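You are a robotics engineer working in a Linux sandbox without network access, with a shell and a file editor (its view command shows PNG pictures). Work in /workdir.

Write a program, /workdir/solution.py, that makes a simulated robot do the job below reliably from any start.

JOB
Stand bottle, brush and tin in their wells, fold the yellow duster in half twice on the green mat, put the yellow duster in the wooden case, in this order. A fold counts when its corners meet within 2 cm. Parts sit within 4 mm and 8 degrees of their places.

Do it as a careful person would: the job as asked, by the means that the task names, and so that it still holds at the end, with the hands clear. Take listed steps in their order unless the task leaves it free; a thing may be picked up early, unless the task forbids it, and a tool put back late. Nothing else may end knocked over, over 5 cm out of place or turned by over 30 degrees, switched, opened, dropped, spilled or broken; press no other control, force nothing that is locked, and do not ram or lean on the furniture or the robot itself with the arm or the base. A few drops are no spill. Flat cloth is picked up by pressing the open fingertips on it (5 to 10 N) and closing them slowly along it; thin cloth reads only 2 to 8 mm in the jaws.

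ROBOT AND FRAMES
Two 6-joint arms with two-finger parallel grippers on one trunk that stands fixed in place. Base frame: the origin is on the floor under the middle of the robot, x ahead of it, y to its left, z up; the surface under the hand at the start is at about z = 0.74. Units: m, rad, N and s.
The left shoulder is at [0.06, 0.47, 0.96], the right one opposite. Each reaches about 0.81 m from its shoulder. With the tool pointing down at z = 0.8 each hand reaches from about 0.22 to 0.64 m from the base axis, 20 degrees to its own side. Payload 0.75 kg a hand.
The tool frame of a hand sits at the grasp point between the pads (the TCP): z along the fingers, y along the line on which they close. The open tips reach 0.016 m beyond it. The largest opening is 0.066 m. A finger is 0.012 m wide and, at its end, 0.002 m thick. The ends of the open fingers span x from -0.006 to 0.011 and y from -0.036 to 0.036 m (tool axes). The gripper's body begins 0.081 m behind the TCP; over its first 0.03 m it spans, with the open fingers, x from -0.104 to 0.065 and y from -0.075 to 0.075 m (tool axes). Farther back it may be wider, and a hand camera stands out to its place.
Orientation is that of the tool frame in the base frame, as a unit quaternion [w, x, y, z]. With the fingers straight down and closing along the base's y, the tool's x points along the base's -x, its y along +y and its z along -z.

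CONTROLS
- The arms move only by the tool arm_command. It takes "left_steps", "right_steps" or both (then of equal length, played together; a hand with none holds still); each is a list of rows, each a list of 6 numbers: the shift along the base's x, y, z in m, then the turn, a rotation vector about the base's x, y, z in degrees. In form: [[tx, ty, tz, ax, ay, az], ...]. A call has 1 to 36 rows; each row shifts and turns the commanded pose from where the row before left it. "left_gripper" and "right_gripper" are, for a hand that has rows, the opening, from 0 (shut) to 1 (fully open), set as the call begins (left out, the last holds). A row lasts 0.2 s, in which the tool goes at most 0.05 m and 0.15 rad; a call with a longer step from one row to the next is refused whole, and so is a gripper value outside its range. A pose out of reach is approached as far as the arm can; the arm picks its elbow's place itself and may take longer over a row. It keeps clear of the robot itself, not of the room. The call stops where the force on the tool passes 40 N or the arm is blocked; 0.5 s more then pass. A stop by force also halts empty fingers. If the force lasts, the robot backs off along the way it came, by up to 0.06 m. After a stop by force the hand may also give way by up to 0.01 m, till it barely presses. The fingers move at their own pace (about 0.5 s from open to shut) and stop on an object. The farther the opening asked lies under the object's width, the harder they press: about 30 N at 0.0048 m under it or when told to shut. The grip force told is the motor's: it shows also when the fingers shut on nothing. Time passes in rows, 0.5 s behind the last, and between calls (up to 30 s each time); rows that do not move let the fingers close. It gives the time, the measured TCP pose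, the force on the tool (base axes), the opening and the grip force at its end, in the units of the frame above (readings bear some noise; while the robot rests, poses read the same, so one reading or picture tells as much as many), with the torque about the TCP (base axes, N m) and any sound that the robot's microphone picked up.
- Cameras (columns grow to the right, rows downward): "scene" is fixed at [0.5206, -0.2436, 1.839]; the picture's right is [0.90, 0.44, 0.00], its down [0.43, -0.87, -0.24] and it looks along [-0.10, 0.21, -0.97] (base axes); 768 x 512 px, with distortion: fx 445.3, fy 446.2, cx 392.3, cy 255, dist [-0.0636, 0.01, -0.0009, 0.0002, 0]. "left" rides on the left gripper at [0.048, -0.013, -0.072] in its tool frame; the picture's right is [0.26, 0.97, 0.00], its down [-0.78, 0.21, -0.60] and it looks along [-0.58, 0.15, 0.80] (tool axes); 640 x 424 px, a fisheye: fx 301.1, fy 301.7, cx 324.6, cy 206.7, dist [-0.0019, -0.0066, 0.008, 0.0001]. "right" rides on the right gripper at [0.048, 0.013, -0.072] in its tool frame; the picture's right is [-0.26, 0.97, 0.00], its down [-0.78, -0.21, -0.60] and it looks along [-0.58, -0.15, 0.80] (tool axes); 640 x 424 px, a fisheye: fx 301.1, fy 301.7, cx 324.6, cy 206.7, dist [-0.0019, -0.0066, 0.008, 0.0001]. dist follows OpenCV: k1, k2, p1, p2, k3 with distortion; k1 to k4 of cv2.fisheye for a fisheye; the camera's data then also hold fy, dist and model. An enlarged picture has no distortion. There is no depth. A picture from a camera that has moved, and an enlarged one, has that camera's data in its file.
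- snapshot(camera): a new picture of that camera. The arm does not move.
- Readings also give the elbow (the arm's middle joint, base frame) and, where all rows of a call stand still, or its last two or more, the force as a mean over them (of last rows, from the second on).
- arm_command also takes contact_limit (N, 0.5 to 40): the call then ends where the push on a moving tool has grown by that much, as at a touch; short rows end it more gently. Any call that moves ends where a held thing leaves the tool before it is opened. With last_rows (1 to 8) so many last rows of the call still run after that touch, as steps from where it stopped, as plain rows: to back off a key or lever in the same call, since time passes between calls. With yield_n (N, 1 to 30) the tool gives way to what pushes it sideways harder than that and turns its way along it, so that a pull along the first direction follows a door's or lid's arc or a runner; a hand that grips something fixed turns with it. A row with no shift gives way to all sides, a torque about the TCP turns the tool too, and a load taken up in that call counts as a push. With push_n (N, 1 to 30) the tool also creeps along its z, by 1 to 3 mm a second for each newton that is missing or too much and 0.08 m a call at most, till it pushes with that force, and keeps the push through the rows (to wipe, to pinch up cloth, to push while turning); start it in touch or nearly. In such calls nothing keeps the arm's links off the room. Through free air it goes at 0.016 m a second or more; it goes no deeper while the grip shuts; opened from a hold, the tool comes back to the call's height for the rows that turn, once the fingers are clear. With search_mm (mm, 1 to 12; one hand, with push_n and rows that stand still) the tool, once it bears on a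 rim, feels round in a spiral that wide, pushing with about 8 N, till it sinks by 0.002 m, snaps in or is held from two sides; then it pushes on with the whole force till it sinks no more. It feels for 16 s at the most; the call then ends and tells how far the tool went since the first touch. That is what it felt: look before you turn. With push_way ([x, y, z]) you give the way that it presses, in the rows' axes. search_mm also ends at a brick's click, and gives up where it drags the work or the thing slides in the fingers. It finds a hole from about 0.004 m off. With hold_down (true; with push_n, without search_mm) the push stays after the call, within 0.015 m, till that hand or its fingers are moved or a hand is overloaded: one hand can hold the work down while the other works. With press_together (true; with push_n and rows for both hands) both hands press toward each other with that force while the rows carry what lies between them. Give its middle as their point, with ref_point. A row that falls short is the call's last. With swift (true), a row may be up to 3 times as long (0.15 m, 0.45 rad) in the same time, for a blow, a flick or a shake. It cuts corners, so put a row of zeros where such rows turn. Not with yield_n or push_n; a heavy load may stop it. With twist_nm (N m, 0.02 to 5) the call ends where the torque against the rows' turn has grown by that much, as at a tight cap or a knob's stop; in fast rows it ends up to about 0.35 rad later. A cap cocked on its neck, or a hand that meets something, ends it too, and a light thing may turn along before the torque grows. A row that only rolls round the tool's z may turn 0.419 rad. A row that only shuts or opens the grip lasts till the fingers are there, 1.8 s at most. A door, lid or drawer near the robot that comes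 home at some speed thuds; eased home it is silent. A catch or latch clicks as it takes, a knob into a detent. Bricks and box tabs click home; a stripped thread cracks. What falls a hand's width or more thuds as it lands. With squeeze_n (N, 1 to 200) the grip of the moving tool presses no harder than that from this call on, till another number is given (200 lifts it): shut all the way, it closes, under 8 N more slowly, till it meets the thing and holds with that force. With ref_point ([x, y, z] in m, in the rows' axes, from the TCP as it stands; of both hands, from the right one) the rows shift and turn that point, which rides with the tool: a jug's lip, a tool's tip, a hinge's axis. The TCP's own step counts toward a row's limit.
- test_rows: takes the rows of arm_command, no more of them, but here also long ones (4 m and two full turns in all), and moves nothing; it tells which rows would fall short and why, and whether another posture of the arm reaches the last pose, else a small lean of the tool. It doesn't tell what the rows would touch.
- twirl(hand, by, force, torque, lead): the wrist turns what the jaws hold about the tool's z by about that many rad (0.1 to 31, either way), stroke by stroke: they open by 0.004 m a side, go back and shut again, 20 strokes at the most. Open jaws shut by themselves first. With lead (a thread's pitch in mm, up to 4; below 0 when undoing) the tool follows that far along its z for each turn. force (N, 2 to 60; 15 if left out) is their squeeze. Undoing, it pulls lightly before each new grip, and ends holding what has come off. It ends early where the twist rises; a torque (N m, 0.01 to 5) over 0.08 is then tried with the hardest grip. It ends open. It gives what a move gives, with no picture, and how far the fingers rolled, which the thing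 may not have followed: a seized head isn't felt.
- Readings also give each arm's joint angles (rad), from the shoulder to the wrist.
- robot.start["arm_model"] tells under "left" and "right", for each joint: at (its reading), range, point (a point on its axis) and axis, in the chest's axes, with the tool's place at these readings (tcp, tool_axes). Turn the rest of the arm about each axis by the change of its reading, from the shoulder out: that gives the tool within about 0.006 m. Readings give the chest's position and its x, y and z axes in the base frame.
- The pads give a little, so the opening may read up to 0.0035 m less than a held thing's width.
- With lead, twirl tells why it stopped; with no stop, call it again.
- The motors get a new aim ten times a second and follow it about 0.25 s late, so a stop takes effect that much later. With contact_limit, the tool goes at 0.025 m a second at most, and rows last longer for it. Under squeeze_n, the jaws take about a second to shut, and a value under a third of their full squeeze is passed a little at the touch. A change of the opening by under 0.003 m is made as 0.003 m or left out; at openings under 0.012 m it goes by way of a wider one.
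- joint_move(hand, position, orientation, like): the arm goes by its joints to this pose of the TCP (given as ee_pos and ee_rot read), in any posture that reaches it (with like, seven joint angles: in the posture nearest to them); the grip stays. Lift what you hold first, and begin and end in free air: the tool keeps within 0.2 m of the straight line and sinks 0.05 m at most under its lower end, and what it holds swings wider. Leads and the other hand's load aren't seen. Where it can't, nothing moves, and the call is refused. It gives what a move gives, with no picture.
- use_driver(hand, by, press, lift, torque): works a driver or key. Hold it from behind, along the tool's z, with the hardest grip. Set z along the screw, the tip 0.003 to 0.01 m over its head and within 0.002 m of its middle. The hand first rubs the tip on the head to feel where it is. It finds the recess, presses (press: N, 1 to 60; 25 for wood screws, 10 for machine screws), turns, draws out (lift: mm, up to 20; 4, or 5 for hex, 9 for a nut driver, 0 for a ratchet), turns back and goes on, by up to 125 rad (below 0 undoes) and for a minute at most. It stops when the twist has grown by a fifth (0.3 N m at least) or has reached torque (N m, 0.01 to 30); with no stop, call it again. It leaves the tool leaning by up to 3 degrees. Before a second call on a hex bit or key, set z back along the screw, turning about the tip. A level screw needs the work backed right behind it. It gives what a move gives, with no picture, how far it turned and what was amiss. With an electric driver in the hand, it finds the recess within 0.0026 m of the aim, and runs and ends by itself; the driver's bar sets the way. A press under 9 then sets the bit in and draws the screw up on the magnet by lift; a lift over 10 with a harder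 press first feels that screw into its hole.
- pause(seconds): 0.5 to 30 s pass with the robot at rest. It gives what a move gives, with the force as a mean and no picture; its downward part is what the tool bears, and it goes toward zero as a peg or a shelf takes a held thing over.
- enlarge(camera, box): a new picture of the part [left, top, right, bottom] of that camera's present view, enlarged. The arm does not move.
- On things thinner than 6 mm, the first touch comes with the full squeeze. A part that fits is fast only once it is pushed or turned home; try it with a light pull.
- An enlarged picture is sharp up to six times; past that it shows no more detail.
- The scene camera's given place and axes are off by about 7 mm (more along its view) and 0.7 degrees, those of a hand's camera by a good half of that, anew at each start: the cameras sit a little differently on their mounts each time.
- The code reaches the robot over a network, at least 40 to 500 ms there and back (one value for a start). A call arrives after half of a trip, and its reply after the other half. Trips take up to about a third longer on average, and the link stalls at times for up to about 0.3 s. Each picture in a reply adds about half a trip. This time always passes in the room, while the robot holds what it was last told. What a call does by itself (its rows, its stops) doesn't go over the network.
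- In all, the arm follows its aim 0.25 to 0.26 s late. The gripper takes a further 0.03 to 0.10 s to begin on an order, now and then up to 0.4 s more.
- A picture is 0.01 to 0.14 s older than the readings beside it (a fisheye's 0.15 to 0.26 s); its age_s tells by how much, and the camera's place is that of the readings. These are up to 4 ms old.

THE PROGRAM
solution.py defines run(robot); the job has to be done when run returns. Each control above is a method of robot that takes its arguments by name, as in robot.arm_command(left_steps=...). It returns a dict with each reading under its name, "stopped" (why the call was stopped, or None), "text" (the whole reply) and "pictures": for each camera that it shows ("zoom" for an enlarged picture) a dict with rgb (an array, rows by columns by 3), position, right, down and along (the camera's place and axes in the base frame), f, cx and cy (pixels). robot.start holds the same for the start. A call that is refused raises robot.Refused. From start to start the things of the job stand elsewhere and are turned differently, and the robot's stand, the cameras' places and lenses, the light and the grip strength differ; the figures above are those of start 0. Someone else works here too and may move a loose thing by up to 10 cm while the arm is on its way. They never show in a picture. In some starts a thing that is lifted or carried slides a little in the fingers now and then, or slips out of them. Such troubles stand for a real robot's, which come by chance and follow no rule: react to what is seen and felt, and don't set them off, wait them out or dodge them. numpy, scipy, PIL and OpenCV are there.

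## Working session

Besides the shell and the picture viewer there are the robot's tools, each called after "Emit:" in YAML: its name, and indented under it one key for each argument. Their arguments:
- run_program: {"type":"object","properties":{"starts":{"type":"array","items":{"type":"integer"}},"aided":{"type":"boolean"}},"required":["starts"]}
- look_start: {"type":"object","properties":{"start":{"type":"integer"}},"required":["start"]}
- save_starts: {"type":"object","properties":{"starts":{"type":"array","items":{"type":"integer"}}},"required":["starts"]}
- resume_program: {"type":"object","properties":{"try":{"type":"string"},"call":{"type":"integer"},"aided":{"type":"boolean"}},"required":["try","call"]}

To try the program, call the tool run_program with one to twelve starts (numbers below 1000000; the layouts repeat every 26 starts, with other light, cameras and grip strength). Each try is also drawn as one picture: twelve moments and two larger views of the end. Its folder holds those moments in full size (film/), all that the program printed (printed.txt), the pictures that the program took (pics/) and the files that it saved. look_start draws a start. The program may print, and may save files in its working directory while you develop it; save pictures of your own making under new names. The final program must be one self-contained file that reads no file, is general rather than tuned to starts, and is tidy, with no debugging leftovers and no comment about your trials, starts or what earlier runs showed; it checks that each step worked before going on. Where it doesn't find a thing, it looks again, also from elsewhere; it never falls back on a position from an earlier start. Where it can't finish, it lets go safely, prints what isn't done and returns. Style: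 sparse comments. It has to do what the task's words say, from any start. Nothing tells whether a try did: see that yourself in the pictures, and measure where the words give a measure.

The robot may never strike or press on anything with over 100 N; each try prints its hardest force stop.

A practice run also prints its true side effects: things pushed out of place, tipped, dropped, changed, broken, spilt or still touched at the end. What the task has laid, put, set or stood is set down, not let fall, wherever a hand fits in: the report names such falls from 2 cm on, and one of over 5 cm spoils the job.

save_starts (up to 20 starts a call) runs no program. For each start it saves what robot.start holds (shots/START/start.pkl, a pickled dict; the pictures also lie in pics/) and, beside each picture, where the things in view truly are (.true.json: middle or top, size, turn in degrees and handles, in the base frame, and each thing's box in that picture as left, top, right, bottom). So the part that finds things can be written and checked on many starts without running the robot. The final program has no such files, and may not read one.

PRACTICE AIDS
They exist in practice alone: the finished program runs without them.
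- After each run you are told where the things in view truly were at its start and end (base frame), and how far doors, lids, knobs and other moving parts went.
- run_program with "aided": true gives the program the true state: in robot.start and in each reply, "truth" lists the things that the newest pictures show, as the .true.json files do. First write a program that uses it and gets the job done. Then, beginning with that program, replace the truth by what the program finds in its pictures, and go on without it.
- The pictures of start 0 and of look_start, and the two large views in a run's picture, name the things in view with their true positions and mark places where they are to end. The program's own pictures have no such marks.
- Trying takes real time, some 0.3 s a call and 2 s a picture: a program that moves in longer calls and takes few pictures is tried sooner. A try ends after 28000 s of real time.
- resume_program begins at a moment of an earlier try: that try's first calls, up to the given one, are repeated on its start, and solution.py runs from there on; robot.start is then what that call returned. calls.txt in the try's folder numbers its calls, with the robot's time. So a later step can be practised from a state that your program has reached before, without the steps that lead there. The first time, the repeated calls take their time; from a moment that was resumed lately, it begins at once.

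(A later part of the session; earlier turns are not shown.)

```bash
cd /workdir && cat src/c_fit.py src/d_survey.py src/e_parts.py
```

```text
# ---------------------------------------------------------------- fitting shapes to pictures

def tones(rgb):
    """Log red/green, log green/blue and log brightness."""
    v = np.log(np.asarray(rgb, np.float32) + 6)
    return np.stack([v[..., 0] - v[..., 1], v[..., 1] - v[..., 2], v.mean(-1)], -1)


def sample(image, pixels):
    uv = np.asarray(pixels, np.float32)
    grid = uv.reshape(len(uv), -1, 2)
    out = cv2.remap(image, grid[..., 0], grid[..., 1], cv2.INTER_LINEAR, borderMode=cv2.BORDER_REPLICATE)
    return out.reshape(uv.shape[:-1] + image.shape[2:])


class Edges:
    """Points on a shape's edges, with their direction, a way into the shape and the tone step to expect."""

    def __init__(self):
        self.parts = []

    def add(self, points, along, inward, step, keep=True, either=0):
        rows = np.hstack([np.broadcast_to(v, points.shape) for v in (points, along, inward, step, either)])
        self.parts.append(rows[np.broadcast_to(keep, len(rows))])

    def table(self):
        return np.split(np.vstack(self.parts), [3, 6, 9], 1)


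def strength(change, step):
    """A change of tone, weighed by the step expected and by the weights for a step either way."""
    return (change * step[..., :3]).sum(-1) + norm(change * step[..., 3:])


class Fit:
    def __init__(self, pose, info, share, count, error):
        self.pose, self.info, self.share, self.count, self.error = pose, info, share, count, error


def seen_edges(pic, shape, pose, hidden):
    points, along, inward, step = shape(pose.inv() @ pic.pose.p).table()
    uv = pic.project(pose @ points)
    t = unit(pic.project(pose @ (points + 1e-4 * along)) - uv)
    n = t[:, ::-1] * [-1, 1]
    n *= np.sign(((pic.project(pose @ (points + 1e-4 * inward)) - uv) * n).sum(1))[:, None]
    keep = pic.holds(uv, 4) & ((pose @ points - pic.pose.p) @ pic.pose.R[:, 2] > 0.01)
    if hidden is not None:
        keep &= sample(hidden, uv) == 0
    return points[keep], uv[keep], n[keep], step[keep]


def pixel_slopes(pic, pose, points, uv, spread):
    return np.stack([pic.project(pose.nudged(s * 1e-3) @ points) - uv for s in spread.T], -1) * 1e3


def search_shape(pic, shape, pose, spread, hidden):
    """Cross-entropy search, coarse to fine, for the pose whose edges show the expected contrast."""
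    rng = np.random.default_rng(0)
    k = spread.shape[1]
    mean, cov = np.zeros(k), np.eye(k)
    for _ in range(7):
        at = pose.nudged(spread @ mean)
        points, uv, n, step = seen_edges(pic, shape, at, hidden)
        if len(points) < 12:
            break
        few = slice(None, None, len(points) // 160 + 1)
        points, uv, n, step = points[few], uv[few], n[few], step[few]
        slopes = pixel_slopes(pic, at, points, uv, spread)
        tries = rng.multivariate_normal(np.zeros(k), cov, 900)
        moves = np.einsum("ijk,mk->mij", slopes, tries)
        scale = np.clip(0.5 * np.sqrt(((moves * n).sum(-1) ** 2).mean()), 1.5, 12)
        image = tones(cv2.GaussianBlur(pic.rgb, (0, 0), scale / 2))
        contrast = sample(image, uv + moves + scale * n) - sample(image, uv + moves - scale * n)
        score = np.clip(strength(contrast, step), -0.3, 1).mean(1) - 0.002 * ((tries + mean) ** 2).sum(1)
        best = tries[np.argsort(-score)[:40]]
        mean, cov = mean + best.mean(0), 0.8 * np.cov(best.T).reshape(k, k) + 0.12 * cov
    return mean


def match_edges(image, uv, n, step, reach):
    """Offset along each normal of the nearest edge with the expected tone step; NaN where there is none."""
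    s = np.arange(-reach - 2, reach + 2.25, 0.5)
    line = uv[:, None] + s[:, None] * n[:, None]
    side = n[:, None, ::-1] * [-1, 1]
    rgb = sum(sample(image, line + d * side) for d in (-1.5, -0.5, 0.5, 1.5)) / 4
    tone = tones(rgb)
    contrast = strength(tone[:, 8:] - tone[:, :-8], step[:, None])
    slope = norm(rgb[:, 6:-2] - rgb[:, 2:-6])
    s = s[4:-4]
    peak = (slope[:, 1:-1] >= slope[:, :-2]) & (slope[:, 1:-1] > slope[:, 2:]) & (contrast[:, 1:-1] > 0.35)
    worth = np.minimum(contrast, 1.5) * np.sqrt(slope) * np.exp(-0.7 * (s / reach) ** 2)
    i, rows = np.where(peak, worth[:, 1:-1], -1).argmax(1) + 1, np.arange(len(uv))
    a, b, c = slope[rows, i - 1], slope[rows, i], slope[rows, i + 1]
    return np.where(peak.any(1), s[i] + 0.25 * (c - a) / np.maximum(2 * b - a - c, 1e-6), np.nan)


def fit_shape(pic, shape, pose, spread, hidden=None, search=True):
    """Fit a shape to a picture. The columns of spread are the likely shifts and turns of its pose."""
    spread = np.diag(spread) if np.ndim(spread) == 1 else spread
    spread = spread[:, norm(spread.T) > 0]
    u = search_shape(pic, shape, pose, spread, hidden) if search else np.zeros(spread.shape[1])
    image = cv2.GaussianBlur(pic.rgb.astype(np.float32), (0, 0), 0.7)
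    for reach in (6, 4, 3, 2.5):
        at = pose.nudged(spread @ u)
        points, uv, n, step = seen_edges(pic, shape, at, hidden)
        offset = match_edges(image, uv, n, step, reach) if len(points) else np.zeros(0)
        found = np.isfinite(offset)
        if found.sum() < 8:
            return Fit(pose, np.zeros((6, 6)), 0.0, 0, np.inf)
        full = np.einsum("ijk,ij->ik", pixel_slopes(pic, at, points, uv, np.eye(6) * 0.01), n)[found] * 100
        slopes, offset, du = full @ spread, offset[found], np.zeros(len(u))
        for width in np.array([1, 0.6, 0.4, 0.3]) * reach:
            weight = 0.25 / (1 + ((offset - slopes @ du) / width) ** 2) ** 2
            normal = slopes.T @ (slopes * weight[:, None]) + np.eye(len(u))
            du = np.linalg.solve(normal, slopes.T @ (weight * offset) - u)
        u = u + du
    left = np.abs(offset - slopes @ du)
    good = left < 1.5
    return Fit(pose.nudged(spread @ u), full.T @ (full * weight[:, None]), good.sum() / len(points),
               int(good.sum()), np.sqrt(np.mean(np.minimum(left, 1.5) ** 2)))


def sway(pic, pose, shift, turn):
    """The spread of a shape's seeming pose that comes from an uncertain camera."""
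    spread = np.diag([shift] * 3 + [turn] * 3)
    spread[:3, 3:] = turn * np.cross(np.eye(3), pose.p - pic.pose.p).T
    return spread


# ---------------------------------------------------------------- shapes of the case and the parts

CASE_HALF, CASE_HIGH, WALL, FLOOR = np.array([0.13, 0.105]), 0.028, 0.006, 0.005
INSERT_X, INSERT_TOP = 0.0672, 0.019
WELL_X = 0.097
WELL_Y = {"bottle": 0.0735, "brush": 0.0019, "tin": -0.0716}
PLAY = 0.0013
BOTTLE_R, TIN_R = 0.016, 0.02
BRUSH_HALF = np.array([0.04, 0.015])

WOOD_ON_MAT = np.array([3.0, 0, 0])
FOAM_ON_WOOD = np.array([-3.0, -2.5, -0.8])
LIGHTER = np.array([0, 0, 4.0])


def ring(radius, z, n=40):
    a = np.arange(n) * 2 * np.pi / n
    out = np.c_[np.cos(a), np.sin(a), 0 * a]
    return out * radius + UP * z, np.cross(UP, out), out


def rectangle(half, z, gap=0.004, trim=0.003):
    rows = []
    for k in range(4):
        out, along = flat(k * np.pi / 2), flat((k + 1) * np.pi / 2)
        length = half[1 - k % 2] - trim
        for s in np.linspace(-length, length, int(2 * length / gap) + 1):
            rows.append([out * half[k % 2] + along * s + UP * z, along, out])
    return np.array(rows).transpose(1, 0, 2)


def grazing(eye, points, along, out, radius):
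    """The outline of a rounded edge whose axis runs through the points."""
    n = unit(np.cross(along, points - eye))
    n *= np.sign((n * out).sum(1))[:, None]
    return points + radius * n, n


RIM = rectangle(CASE_HALF - WALL / 2, CASE_HIGH - WALL / 2, 0.003, 0.008)
FOOT = rectangle(CASE_HALF - WALL / 2, WALL / 2, 0.004, 0.008)
INSERT_HALF = np.array([(CASE_HALF[0] - WALL - INSERT_X) / 2, CASE_HALF[1] - WALL])
INSERT = rectangle(INSERT_HALF, INSERT_TOP, 0.002)
WELL_RIMS = {"bottle": ring(BOTTLE_R + PLAY, INSERT_TOP, 56), "tin": ring(TIN_R + PLAY, INSERT_TOP, 64),
             "brush": rectangle(BRUSH_HALF[::-1] + PLAY, INSERT_TOP, 0.002)}


def facing(eye, points, out):
    return (unit(eye - points) * out).sum(1)


def case_shape(eye, filled=()):
    edges = Edges()
    points, along, out = RIM
    outline, n = grazing(eye, points, along, out, WALL / 2)
    edges.add(outline, along, -n, WOOD_ON_MAT, facing(eye, outline, out) < -0.02)
    points, along, out = FOOT
    edges.add(grazing(eye, points, along, -UP, WALL / 2)[0], along, UP, WOOD_ON_MAT, facing(eye, points, out) > 0.1)

    def at_level(points, z):
        return points + (eye - points) * ((z - points[:, 2]) / (eye[2] - points[:, 2]))[:, None]

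    def over_rim(points):
        return (np.abs(at_level(points, CASE_HIGH - 0.001)[:, :2]) < CASE_HALF - WALL + 1e-4).all(1)

    points, along, out = INSERT
    points = points + [INSERT_X + INSERT_HALF[0], 0, 0]
    front = (out[:, 0] < -0.5) & (facing(eye, points, out) > 0)
    edges.add(points, along, -out, FOAM_ON_WOOD, ~front & over_rim(points))
    edges.add(points, along, -out, LIGHTER, front & (facing(eye, points, out) > 0.2) & over_rim(points))
    points = points - UP * (INSERT_TOP - FLOOR)
    edges.add(points, along, UP, FOAM_ON_WOOD, front & over_rim(points))

    for name, (points, along, out) in WELL_RIMS.items():
        if name in filled:
            continue
        middle = np.array([WELL_X, WELL_Y[name], 0])

        def within(p):
            if name == "brush":
                return (np.abs(p - middle)[:, :2] < BRUSH_HALF[::-1] + PLAY).all(1)
            return norm((p - middle)[:, :2]) < norm(points[0, :2])

        top = points + middle
        low = top - UP * (INSERT_TOP - FLOOR)
        on_floor = within(at_level(top, FLOOR))
        edges.add(top, along, out, FOAM_ON_WOOD, on_floor & over_rim(top))
        edges.add(top, along, out, LIGHTER, ~on_floor & (np.abs(facing(eye, top, out)) > 0.2) & over_rim(top))
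        edges.add(low, along, out, FOAM_ON_WOOD, within(at_level(low, INSERT_TOP)) & over_rim(low))
    return edges


BLUE, RED = np.array([-1.0, -1.0, 0]), np.array([1.6, -0.4, 0])
PALE_WOOD, ANY_STEP = np.array([0, 1.0, 0.4]), np.array([2.0, 2.0, 1.2])
LABEL, SHOULDER_Z, NECK_R, CAP_R, CAP_Z = (0.0175, 0.0535), 0.057, 0.0085, 0.0096, (0.0695, 0.084)
LID_R, BRUSH_ROUND = 0.018, 0.003


def bottle_shape(eye):
    edges = Edges()

    def past_cap(points):
        line = points[:, None] + unit(eye - points)[:, None] * np.linspace(0.002, 0.05, 17)[:, None]
        return ~((norm(line[..., :2]) < CAP_R + 0.001) & (line[..., 2] > CAP_Z[0]) & (line[..., 2] < CAP_Z[1])).any(1)

    for z, inward in ((0.002, UP), (LABEL[0], -UP), (LABEL[1], UP)):
        points, along, out = ring(BOTTLE_R + 0.0002, z, 56)
        edges.add(points, along, inward, BLUE, facing(eye, points, out) > 0.12)
    points, along, out = ring(BOTTLE_R, SHOULDER_Z, 56)
    slope = np.array([SHOULDER_Z - CAP_Z[0], NECK_R - BOTTLE_R])
    seen = (facing(eye, points, out) < 0) & (facing(eye, points, -slope[0] * out - slope[1] * UP) > 0)
    edges.add(points, along, -out, BLUE, seen & past_cap(points), ANY_STEP)
    points, along, out = ring(CAP_R, CAP_Z[0], 40)
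    edges.add(points, along, -UP, BLUE - LIGHTER / 4, facing(eye, points, out) > 0.03)
    points, along, out = ring(CAP_R, CAP_Z[1], 40)
    edges.add(points, along, out, BLUE - LIGHTER / 2, facing(eye, points, out) < 0.03)
    return edges


def tin_shape(eye):
    edges = Edges()
    points, along, out = ring(LID_R, 0.034, 72)
    edges.add(points, along, -out, RED, eye[2] > 0.034)
    return edges


def glaring_tin_shape(eye):
    edges = Edges()
    points, along, out = ring(TIN_R - 0.0006, 0.0335, 72)
    edges.add(points, along, -out, [0, -1.0, 1.5], eye[2] > 0.034)
    return edges


def brush_shape(eye):
    edges = Edges()
    middle, half = UP * 0.019, np.r_[BRUSH_HALF - [0.0006, 0.0003], 0.019] - BRUSH_ROUND
    for k in range(3):
        along, u, v = np.roll(np.eye(3), -k, 0)
        for a, b in ((u, v), (u, -v), (-u, v), (-u, -v)):
            points = middle + (a + b) * half + along * np.linspace(-half[k], half[k], int(half[k] / 0.001))[:, None]
            outline, n = grazing(eye, points, along, a + b, BRUSH_ROUND)
            edges.add(outline, along, -n, PALE_WOOD, (n @ a > 0) & (n @ b > 0), ANY_STEP)
    return edges


# ---------------------------------------------------------------- finding the case, and surveying the robot on it

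def corners_of(middle, half):
    signs = np.array([[a, b, c] for a in (-1, 1) for b in (-1, 1) for c in (-1, 1)])
    return np.asarray(middle, float) + signs * half


class TopView:
    """A picture redrawn on a level plane; rows run along x, columns along y."""

    def __init__(self, pic, low, high, z, cell):
        self.low, self.z, self.cell = np.array(low[:2], float), z, cell
        x, y = np.meshgrid(np.arange(low[0], high[0], cell), np.arange(low[1], high[1], cell), indexing="ij")
        self.points = np.stack([x, y, 0 * x + z], -1)
        self.pixels = pic.project(self.points)
        self.seen = pic.holds(self.pixels) & ((self.points - pic.pose.p) @ pic.pose.R[:, 2] > 0)
        self.rgb = sample(pic.rgb, self.pixels)

    def point(self, column, row):
        return np.r_[self.low + self.cell * np.array([row, column]), self.z]


def case_guesses(pic):
    view = TopView(pic, [0.1, -0.5], [0.9, 0.75], TABLE + INSERT_TOP, 0.004)
    red, warm, _ = tones(cv2.GaussianBlur(view.rgb, (0, 0), 0.7)).transpose(2, 0, 1)
    green = np.clip((0.1 - red) / 0.12, 0, 1)
    wood = np.clip((red + warm - 0.42) / 0.2, 0, 1) * np.clip((red - 0.15) / 0.1, 0, 1)
    foam = (1 - green) * np.clip((0.62 - red - warm) / 0.15, 0, 1)
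    x, y = np.mgrid[-46:47, -46:47] * view.cell
    found = []
    for yaw in np.radians(np.arange(0, 360, 10)):
        u, v = x * np.cos(yaw) + y * np.sin(yaw), y * np.cos(yaw) - x * np.sin(yaw)
        out = np.maximum(np.abs(u) - CASE_HALF[0], np.abs(v) - CASE_HALF[1])
        holes = (np.abs(u - WELL_X) < 0.019) & (np.abs(v) < 0.092)
        zones = [(1 - wood, (out > 0.005) & (out < 0.02)), (wood, (out < -0.008) & (u < INSERT_X - 0.006)),
                 (foam, (out < -WALL) & (u > INSERT_X) & ~holes)]
        score = sum(cv2.filter2D(m * view.seen, -1, (z / z.sum()).astype(np.float32), borderType=0) for m, z in zones)
        _, best, _, at = cv2.minMaxLoc(score)
        found.append((best, Pose(at_height(view.point(*at), TABLE), rot_z(yaw))))
    return [pose for _, pose in sorted(found, key=lambda f: -f[0])[:4]]


def level_spread(shift, turn):
    return np.array([shift, shift, 0, 0, 0, turn])


def finger_shape(eye):
    edges = Edges()
    lines = [([5.9, 28.1, 3], [-11.5, 32.9, -45], 22, [1, 0, 0]), ([14, 30.7, 3], [19.7, 42.7, -25], 22, [-1, 0, 0]),
             ([5.9, 28.1, 3], [14, 28.1, 3], 8, [0, 0, -1])]
    for mirror in ([1e-3, 1e-3, 1e-3], [1e-3, -1e-3, 1e-3]):
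        for a, b, n, inward in lines:
            points = np.linspace(a, b, n + 2)[1:-1] * mirror
            edges.add(points, unit(points[1] - points[0]), inward, -0.6 * LIGHTER)
    return edges


def finger_mask(pic, width, grow=0.002):
    """Where the fingers hide the view of their hand's camera."""
    mask = np.zeros(pic.rgb.shape[:2], np.uint8)
    blade = np.array([[-1.5, 0, 16], [8.5, 0, 16], [8.5, 2, 16], [-17, 0, -58], [-17, 25, -58], [19, 0, -40],
                      [19, 22, -40]]) / 1e3
    root = corners_of([0.009, 0.015, -0.053], [0.026, 0.012, 0.008])
    for mirror in ([1, 1, 1], [1, -1, 1]):
        for part in (blade, root):
            points = (part + [0, width / 2, 0]) * mirror
            points = (points[:, None] + corners_of([0, 0, 0], grow)).reshape(-1, 3)
            hull = cv2.convexHull(np.clip(pic.project(pic.tool @ points), -3e3, 3e3).astype(np.int32))
            cv2.fillConvexPoly(mask, hull, 255)
    return mask


class Survey:
    """Joint offsets, camera mounts and the case's place, adjusted together to all sights of the case."""

    SPREAD = np.r_[([0.015, 0.008, 0.008, 0.04, 0.02, 0.03] + [0.003] * 3 + [0.005] * 3) * 2,
                   [0.005] * 3, [0.008] * 3, 0.05, 0.05, 0.2]

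    def __init__(self, rig, case):
        self.rig, self.first, self.case = rig, case, case
        self.sights, self.u = [], np.zeros(len(self.SPREAD))

    def add(self, pic, fit, arm=None, fingers=False):
        axes = np.kron(np.eye(2), pic.pose.R)
        doubt = np.linalg.inv(axes.T @ fit.info @ axes + np.eye(6)) + np.diag([0.0005] * 3 + [0.001] * 3) ** 2
        weights = np.linalg.cholesky(np.linalg.inv(doubt)).T
        self.sights.append((arm, arm and pic.q, fingers, pic.pose.inv() @ fit.pose, weights))

    def unpack(self, u):
        x = u * self.SPREAD
        return ({arm: x[12 * i:12 * i + 12] for i, arm in enumerate(self.rig.arms)},
                self.rig.overview.told.nudged(x[24:30]), self.first.nudged(np.r_[x[30:32], 0, 0, 0, x[32]]))

    def misfit(self, u):
        errors, overview, case = self.unpack(u)
        out = [u]
        for arm, q, fingers, seen, weights in self.sights:
            camera = arm.mount.nudged(errors[arm][6:]) if arm else overview
            if arm and not fingers:
                camera = forward(arm.side, q + errors[arm][:6]) @ camera
            out.append(weights @ seen.gap(camera.inv() @ (Pose() if fingers else case)))
        return np.concatenate(out)

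    def solve(self):
        self.u = least_squares(self.misfit, self.u, loss="soft_l1", f_scale=2.5, max_nfev=12).x
        errors, self.rig.overview.pose, self.case = self.unpack(self.u)
        for arm, x in errors.items():
            arm.q = arm.q + x[:6] - arm.offsets
            arm.offsets, arm.mount_error = x[:6], x[6:]

    def views(self, arm, count=5):
        """Reachable poses, as unlike as can be, from which the hand sees the case."""
        rng = np.random.default_rng(0)
        options = []
        for _ in range(700):
            axes = tool_axes(rng.uniform(-1.7, 1.7), rng.uniform(-0.15, 0.5)) @ rot_z(rng.uniform(-0.3, 0.3))
            sight = axes @ arm.mount.R @ unit(np.array([0, -0.33, 1]))
            eye = self.case @ [0.02, 0, 0] + rng.uniform(-0.04, 0.04, 3) * [1, 1, 0]
            eye = eye + sight * rng.uniform(0.21, 0.3) / min(sight[2], -0.1)
            pose = Pose(eye - axes @ arm.mount.p, axes)
            q = inverse(arm.side, pose)
            if slack(q) > 0.1 and pose.p[2] > TABLE + 0.14 and pose.p[0] > 0.27 and sight[2] < -0.55:
                options.append(q)
        options, chosen = np.array(options), []
        while len(options) and len(chosen) < count:
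            others = np.array(chosen or [options.mean(0)])
            chosen.append(options[norm(options[:, None] - others).min(1).argmax()])
        return [forward(arm.side, q) for q in sorted(chosen, key=lambda q: q[5])]

    def run(self):
        pic = self.rig.look(self.case @ corners_of([0, 0, 0.015], [0.15, 0.12, 0.015]))
        fit = fit_shape(pic, case_shape, self.case, sway(pic, self.case, 0.005, 0.008))
        if fit.share > 0.4:
            self.add(pic, fit)
        for arm in self.rig.arms[::-1]:
            for pose in self.views(arm):
                self.rig.travel({arm: pose}, rest=1)
                pic = arm.look()
                fit = fit_shape(pic, case_shape, self.case, sway(pic, self.case, 0.008, 0.045), pic.hidden)
                if fit.share > 0.55 and fit.count > 150:
                    self.add(pic, fit, arm)
                fit = fit_shape(pic, finger_shape, pic.tool, sway(pic, pic.tool, 0.003, 0.004))
                if fit.share > 0.8:
                    self.add(pic, fit, arm, fingers=True)
            self.solve()
            self.rig.park(arm)


def find_case(rig):
    pic = rig.look()
    fits = [fit_shape(pic, case_shape, pose, level_spread(0.008, 0.08)) for pose in case_guesses(pic)]
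    best = max(fits, key=lambda fit: fit.share)
    return best.pose if best.share > 0.4 else None


# ---------------------------------------------------------------- room for the hand

def lattice(low, high, gap):
    axes = [np.linspace(a, b, int((b - a) / gap) + 2) for a, b in zip(low, high)]
    points = np.stack(np.meshgrid(*axes), -1).reshape(-1, 3)
    return points[((points == low) | (points == high)).any(1)]


HAND_BODY = np.vstack([lattice([-0.04, -0.075, -0.15], [0.04, 0.075, -0.081], 0.026),
                       lattice([-0.104, -0.028, -0.16], [-0.04, 0.028, -0.081], 0.026),
                       lattice([0.03, -0.025, -0.11], [0.065, 0.025, -0.065], 0.02)])
FINGER = np.array([[x, y, z] for z in np.r_[16:-20:-5, -28:-65:-12]
                   for x in np.linspace(np.interp(z, [-58, 16], [-17, -1.5]), np.interp(z, [-40, 16], [19, 8.5]), 3)
                   for y in (0, np.interp(z, [-40, 16], [22, 2]))]) / 1e3


def hand_points(width):
    finger = FINGER + [0, width / 2, 0]
    return np.vstack([HAND_BODY, finger, finger * [1, -1, 1]])


class Solid:
    """An upright prism with rounded sides, standing on the origin of its pose."""

    def __init__(self, pose, half, height, radius=0.0):
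        self.pose, self.half, self.height, self.radius = pose, np.array(half), height, radius

    def distance(self, points):
        p = (points - self.pose.p) @ self.pose.R
        side = np.abs(p[..., :2]) - self.half
        side = norm(side.clip(0)) + side.max(-1).clip(None, 0) - self.radius
        top = np.abs(p[..., 2] - self.height / 2) - self.height / 2
        return np.hypot(side.clip(0), top.clip(0)) + np.maximum(side, top).clip(None, 0)


STAND = Solid(Pose([0, 0, 0]), [0.18, 0.8], 0.83)


def case_solids(case):
    x, y = CASE_HALF - WALL / 2
    return [Solid(case @ Pose([k * x, 0, 0]), [WALL / 2, y], CASE_HIGH) for k in (-1, 1)] + \
           [Solid(case @ Pose([0, k * y, 0]), [x, WALL / 2], CASE_HIGH) for k in (-1, 1)]


def room(poses, points, solids):
    """The least gap between points that ride on the poses and the solids."""
    points = np.vstack([pose @ points for pose in poses])
    return min(solid.distance(points).min() for solid in solids + [STAND])


# ---------------------------------------------------------------- the parts

def cover(pic, points):
    """Mark what lies behind a convex thing as hidden."""
    if ((points - pic.pose.p) @ pic.pose.R[:, 2]).max() > 0:
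        cv2.fillConvexPoly(pic.hidden, cv2.convexHull(np.clip(pic.project(points), -3e3, 3e3).astype(np.int32)), 255)


class Part:
    """A thing that goes into a well. Its pose is that of its foot; a long one lies along its x."""

    def __init__(self, name, shapes, half, radius, height, hold, mark):
        self.name, self.shapes, self.half, self.radius = name, shapes, np.array(half), radius
        self.height, self.hold, self.mark = height, hold, mark
        self.width, self.round = 2 * (half[1] + radius), radius > 0
        self.pose, self.seated = None, False
        self.well = Pose([WELL_X, WELL_Y[name], FLOOR], rot_z(np.pi / 2))
        rims = [ring(radius, z, 12) if self.round else rectangle(self.half, z, 0.015, 0) for z in (0, height / 2, height)]
        self.points = np.vstack([rim[0] for rim in rims])

    @property
    def solid(self):
        return Solid(self.pose, self.half, self.height, self.radius)

    def hull(self, pose):
        return pose @ (self.points + unit(self.points * [1, 1, 0]) * 0.002)

    def turns(self):
        """The turns about its upright axis that leave it looking the same."""
        return [Pose(R=rot_z(a)) for a in np.arange(0, 2 * np.pi - 0.01, np.pi / 12 if self.round else np.pi)]

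    def like(self, pose, other):
        """The pose, among those that look the same, that is turned most like the other."""
        turn = wrap((pose.inv() @ other).yaw)
        return pose @ Pose(R=rot_z(turn if self.round else turn - wrap(turn, np.pi)))

    def grasp(self, tilt):
        """The hand's pose in the part's frame."""
        axes = tool_axes(0, tilt)
        return Pose(UP * self.hold - axes @ [0.003, 0, 0.004], axes)

    def fit(self, pic, pose, spread, search=True):
        fits = [fit_shape(pic, shape, pose, spread, pic.hidden, search) for shape in self.shapes]
        return next((fit for fit in fits if fit.share > 0.6), max(fits, key=lambda fit: fit.share))

    def guesses(self, pic, low, high):
        """Places where a patch of the part's size and colour stands out on all sides."""
        cue, z, inner, outer = self.mark
        view = TopView(pic, low, high, TABLE + z, 0.002)
        feature = cue(*sample(tones(cv2.GaussianBlur(pic.rgb, (0, 0), 1)), view.pixels).transpose(2, 0, 1))
        clear = view.seen & (sample(pic.hidden, view.pixels) == 0)
        x, y = np.mgrid[-28:29, -28:29] * view.cell
        found = []
        for yaw in [0.0] if self.round else np.arange(12) * np.pi / 12:
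            u, v = x * np.cos(yaw) + y * np.sin(yaw), y * np.cos(yaw) - x * np.sin(yaw)
            out = np.hypot(u, v) - self.radius if self.round else np.maximum(np.abs(u) - self.half[0], np.abs(v) - self.half[1])
            sector = np.round(np.arctan2(v / self.width, u / (self.half[0] + self.radius) / 2) * 4 / np.pi) % 8
            inside, around = ((out > a) & (out < b) for a, b in (inner, outer))
            zones = [inside] + [around & (sector == k) for k in range(8)]
            inside, *around = [cv2.filter2D(feature, -1, np.float32(zone / zone.sum())) for zone in zones]
            steps = np.sort(inside - around, 0)
            score = (0.3 * steps[0] + 0.4 * steps[1] + 0.3 * steps[2]) * clear
            peaks = np.argwhere((score == cv2.dilate(score, np.ones((21, 21)))) & (score > 0.07))
            found += [(score[i, j], Pose(at_height(view.point(j, i), TABLE), rot_z(yaw))) for i, j in peaks]
        best = []
        for score, pose in sorted(found, key=lambda f: -f[0]):
            if len(best) < 3 and all(norm(pose.p - other.p) > 0.02 for other in best):
                best.append(pose)
        return best

    def find(self, pic, low, high, closer=None):
        """Where it stands in that area, or None. closer takes a picture of a place."""
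        for pose in self.guesses(pic, low, high):
            view = closer(pose) if closer else pic
            fit = self.fit(view, pose, np.hstack([np.diag(level_spread(0.003, 0.1)), sway(view, pose, 0.003, 0.003)]))
            if fit.share > 0.4 and fit.count > 14:
                return Pose(at_height(fit.pose.p, TABLE), rot_z(fit.pose.yaw))
        return None


def all_parts():
    blue = lambda red, warm, light: 3 * np.clip(-0.1 - red - warm, 0, 0.7)
    pale = lambda red, warm, light: 3 * np.minimum(red, 0.1) + 2 * warm + 1.2 * light
    lid = lambda red, warm, light: red - 1.5 * warm + 1.2 * light
    return [Part("bottle", [bottle_shape], [0, 0], BOTTLE_R, 0.084, 0.04, (blue, 0.06, (-0.008, 0.001), (0.01, 0.02))),
            Part("brush", [brush_shape], BRUSH_HALF, 0, 0.038, 0.029, (pale, 0.038, (-0.012, -0.002), (0.002, 0.014))),
            Part("tin", [tin_shape, glaring_tin_shape], [0, 0], TIN_R, 0.034, 0.027,
                 (lid, 0.034, (-0.01, -0.002), (0.003, 0.01)))]
```

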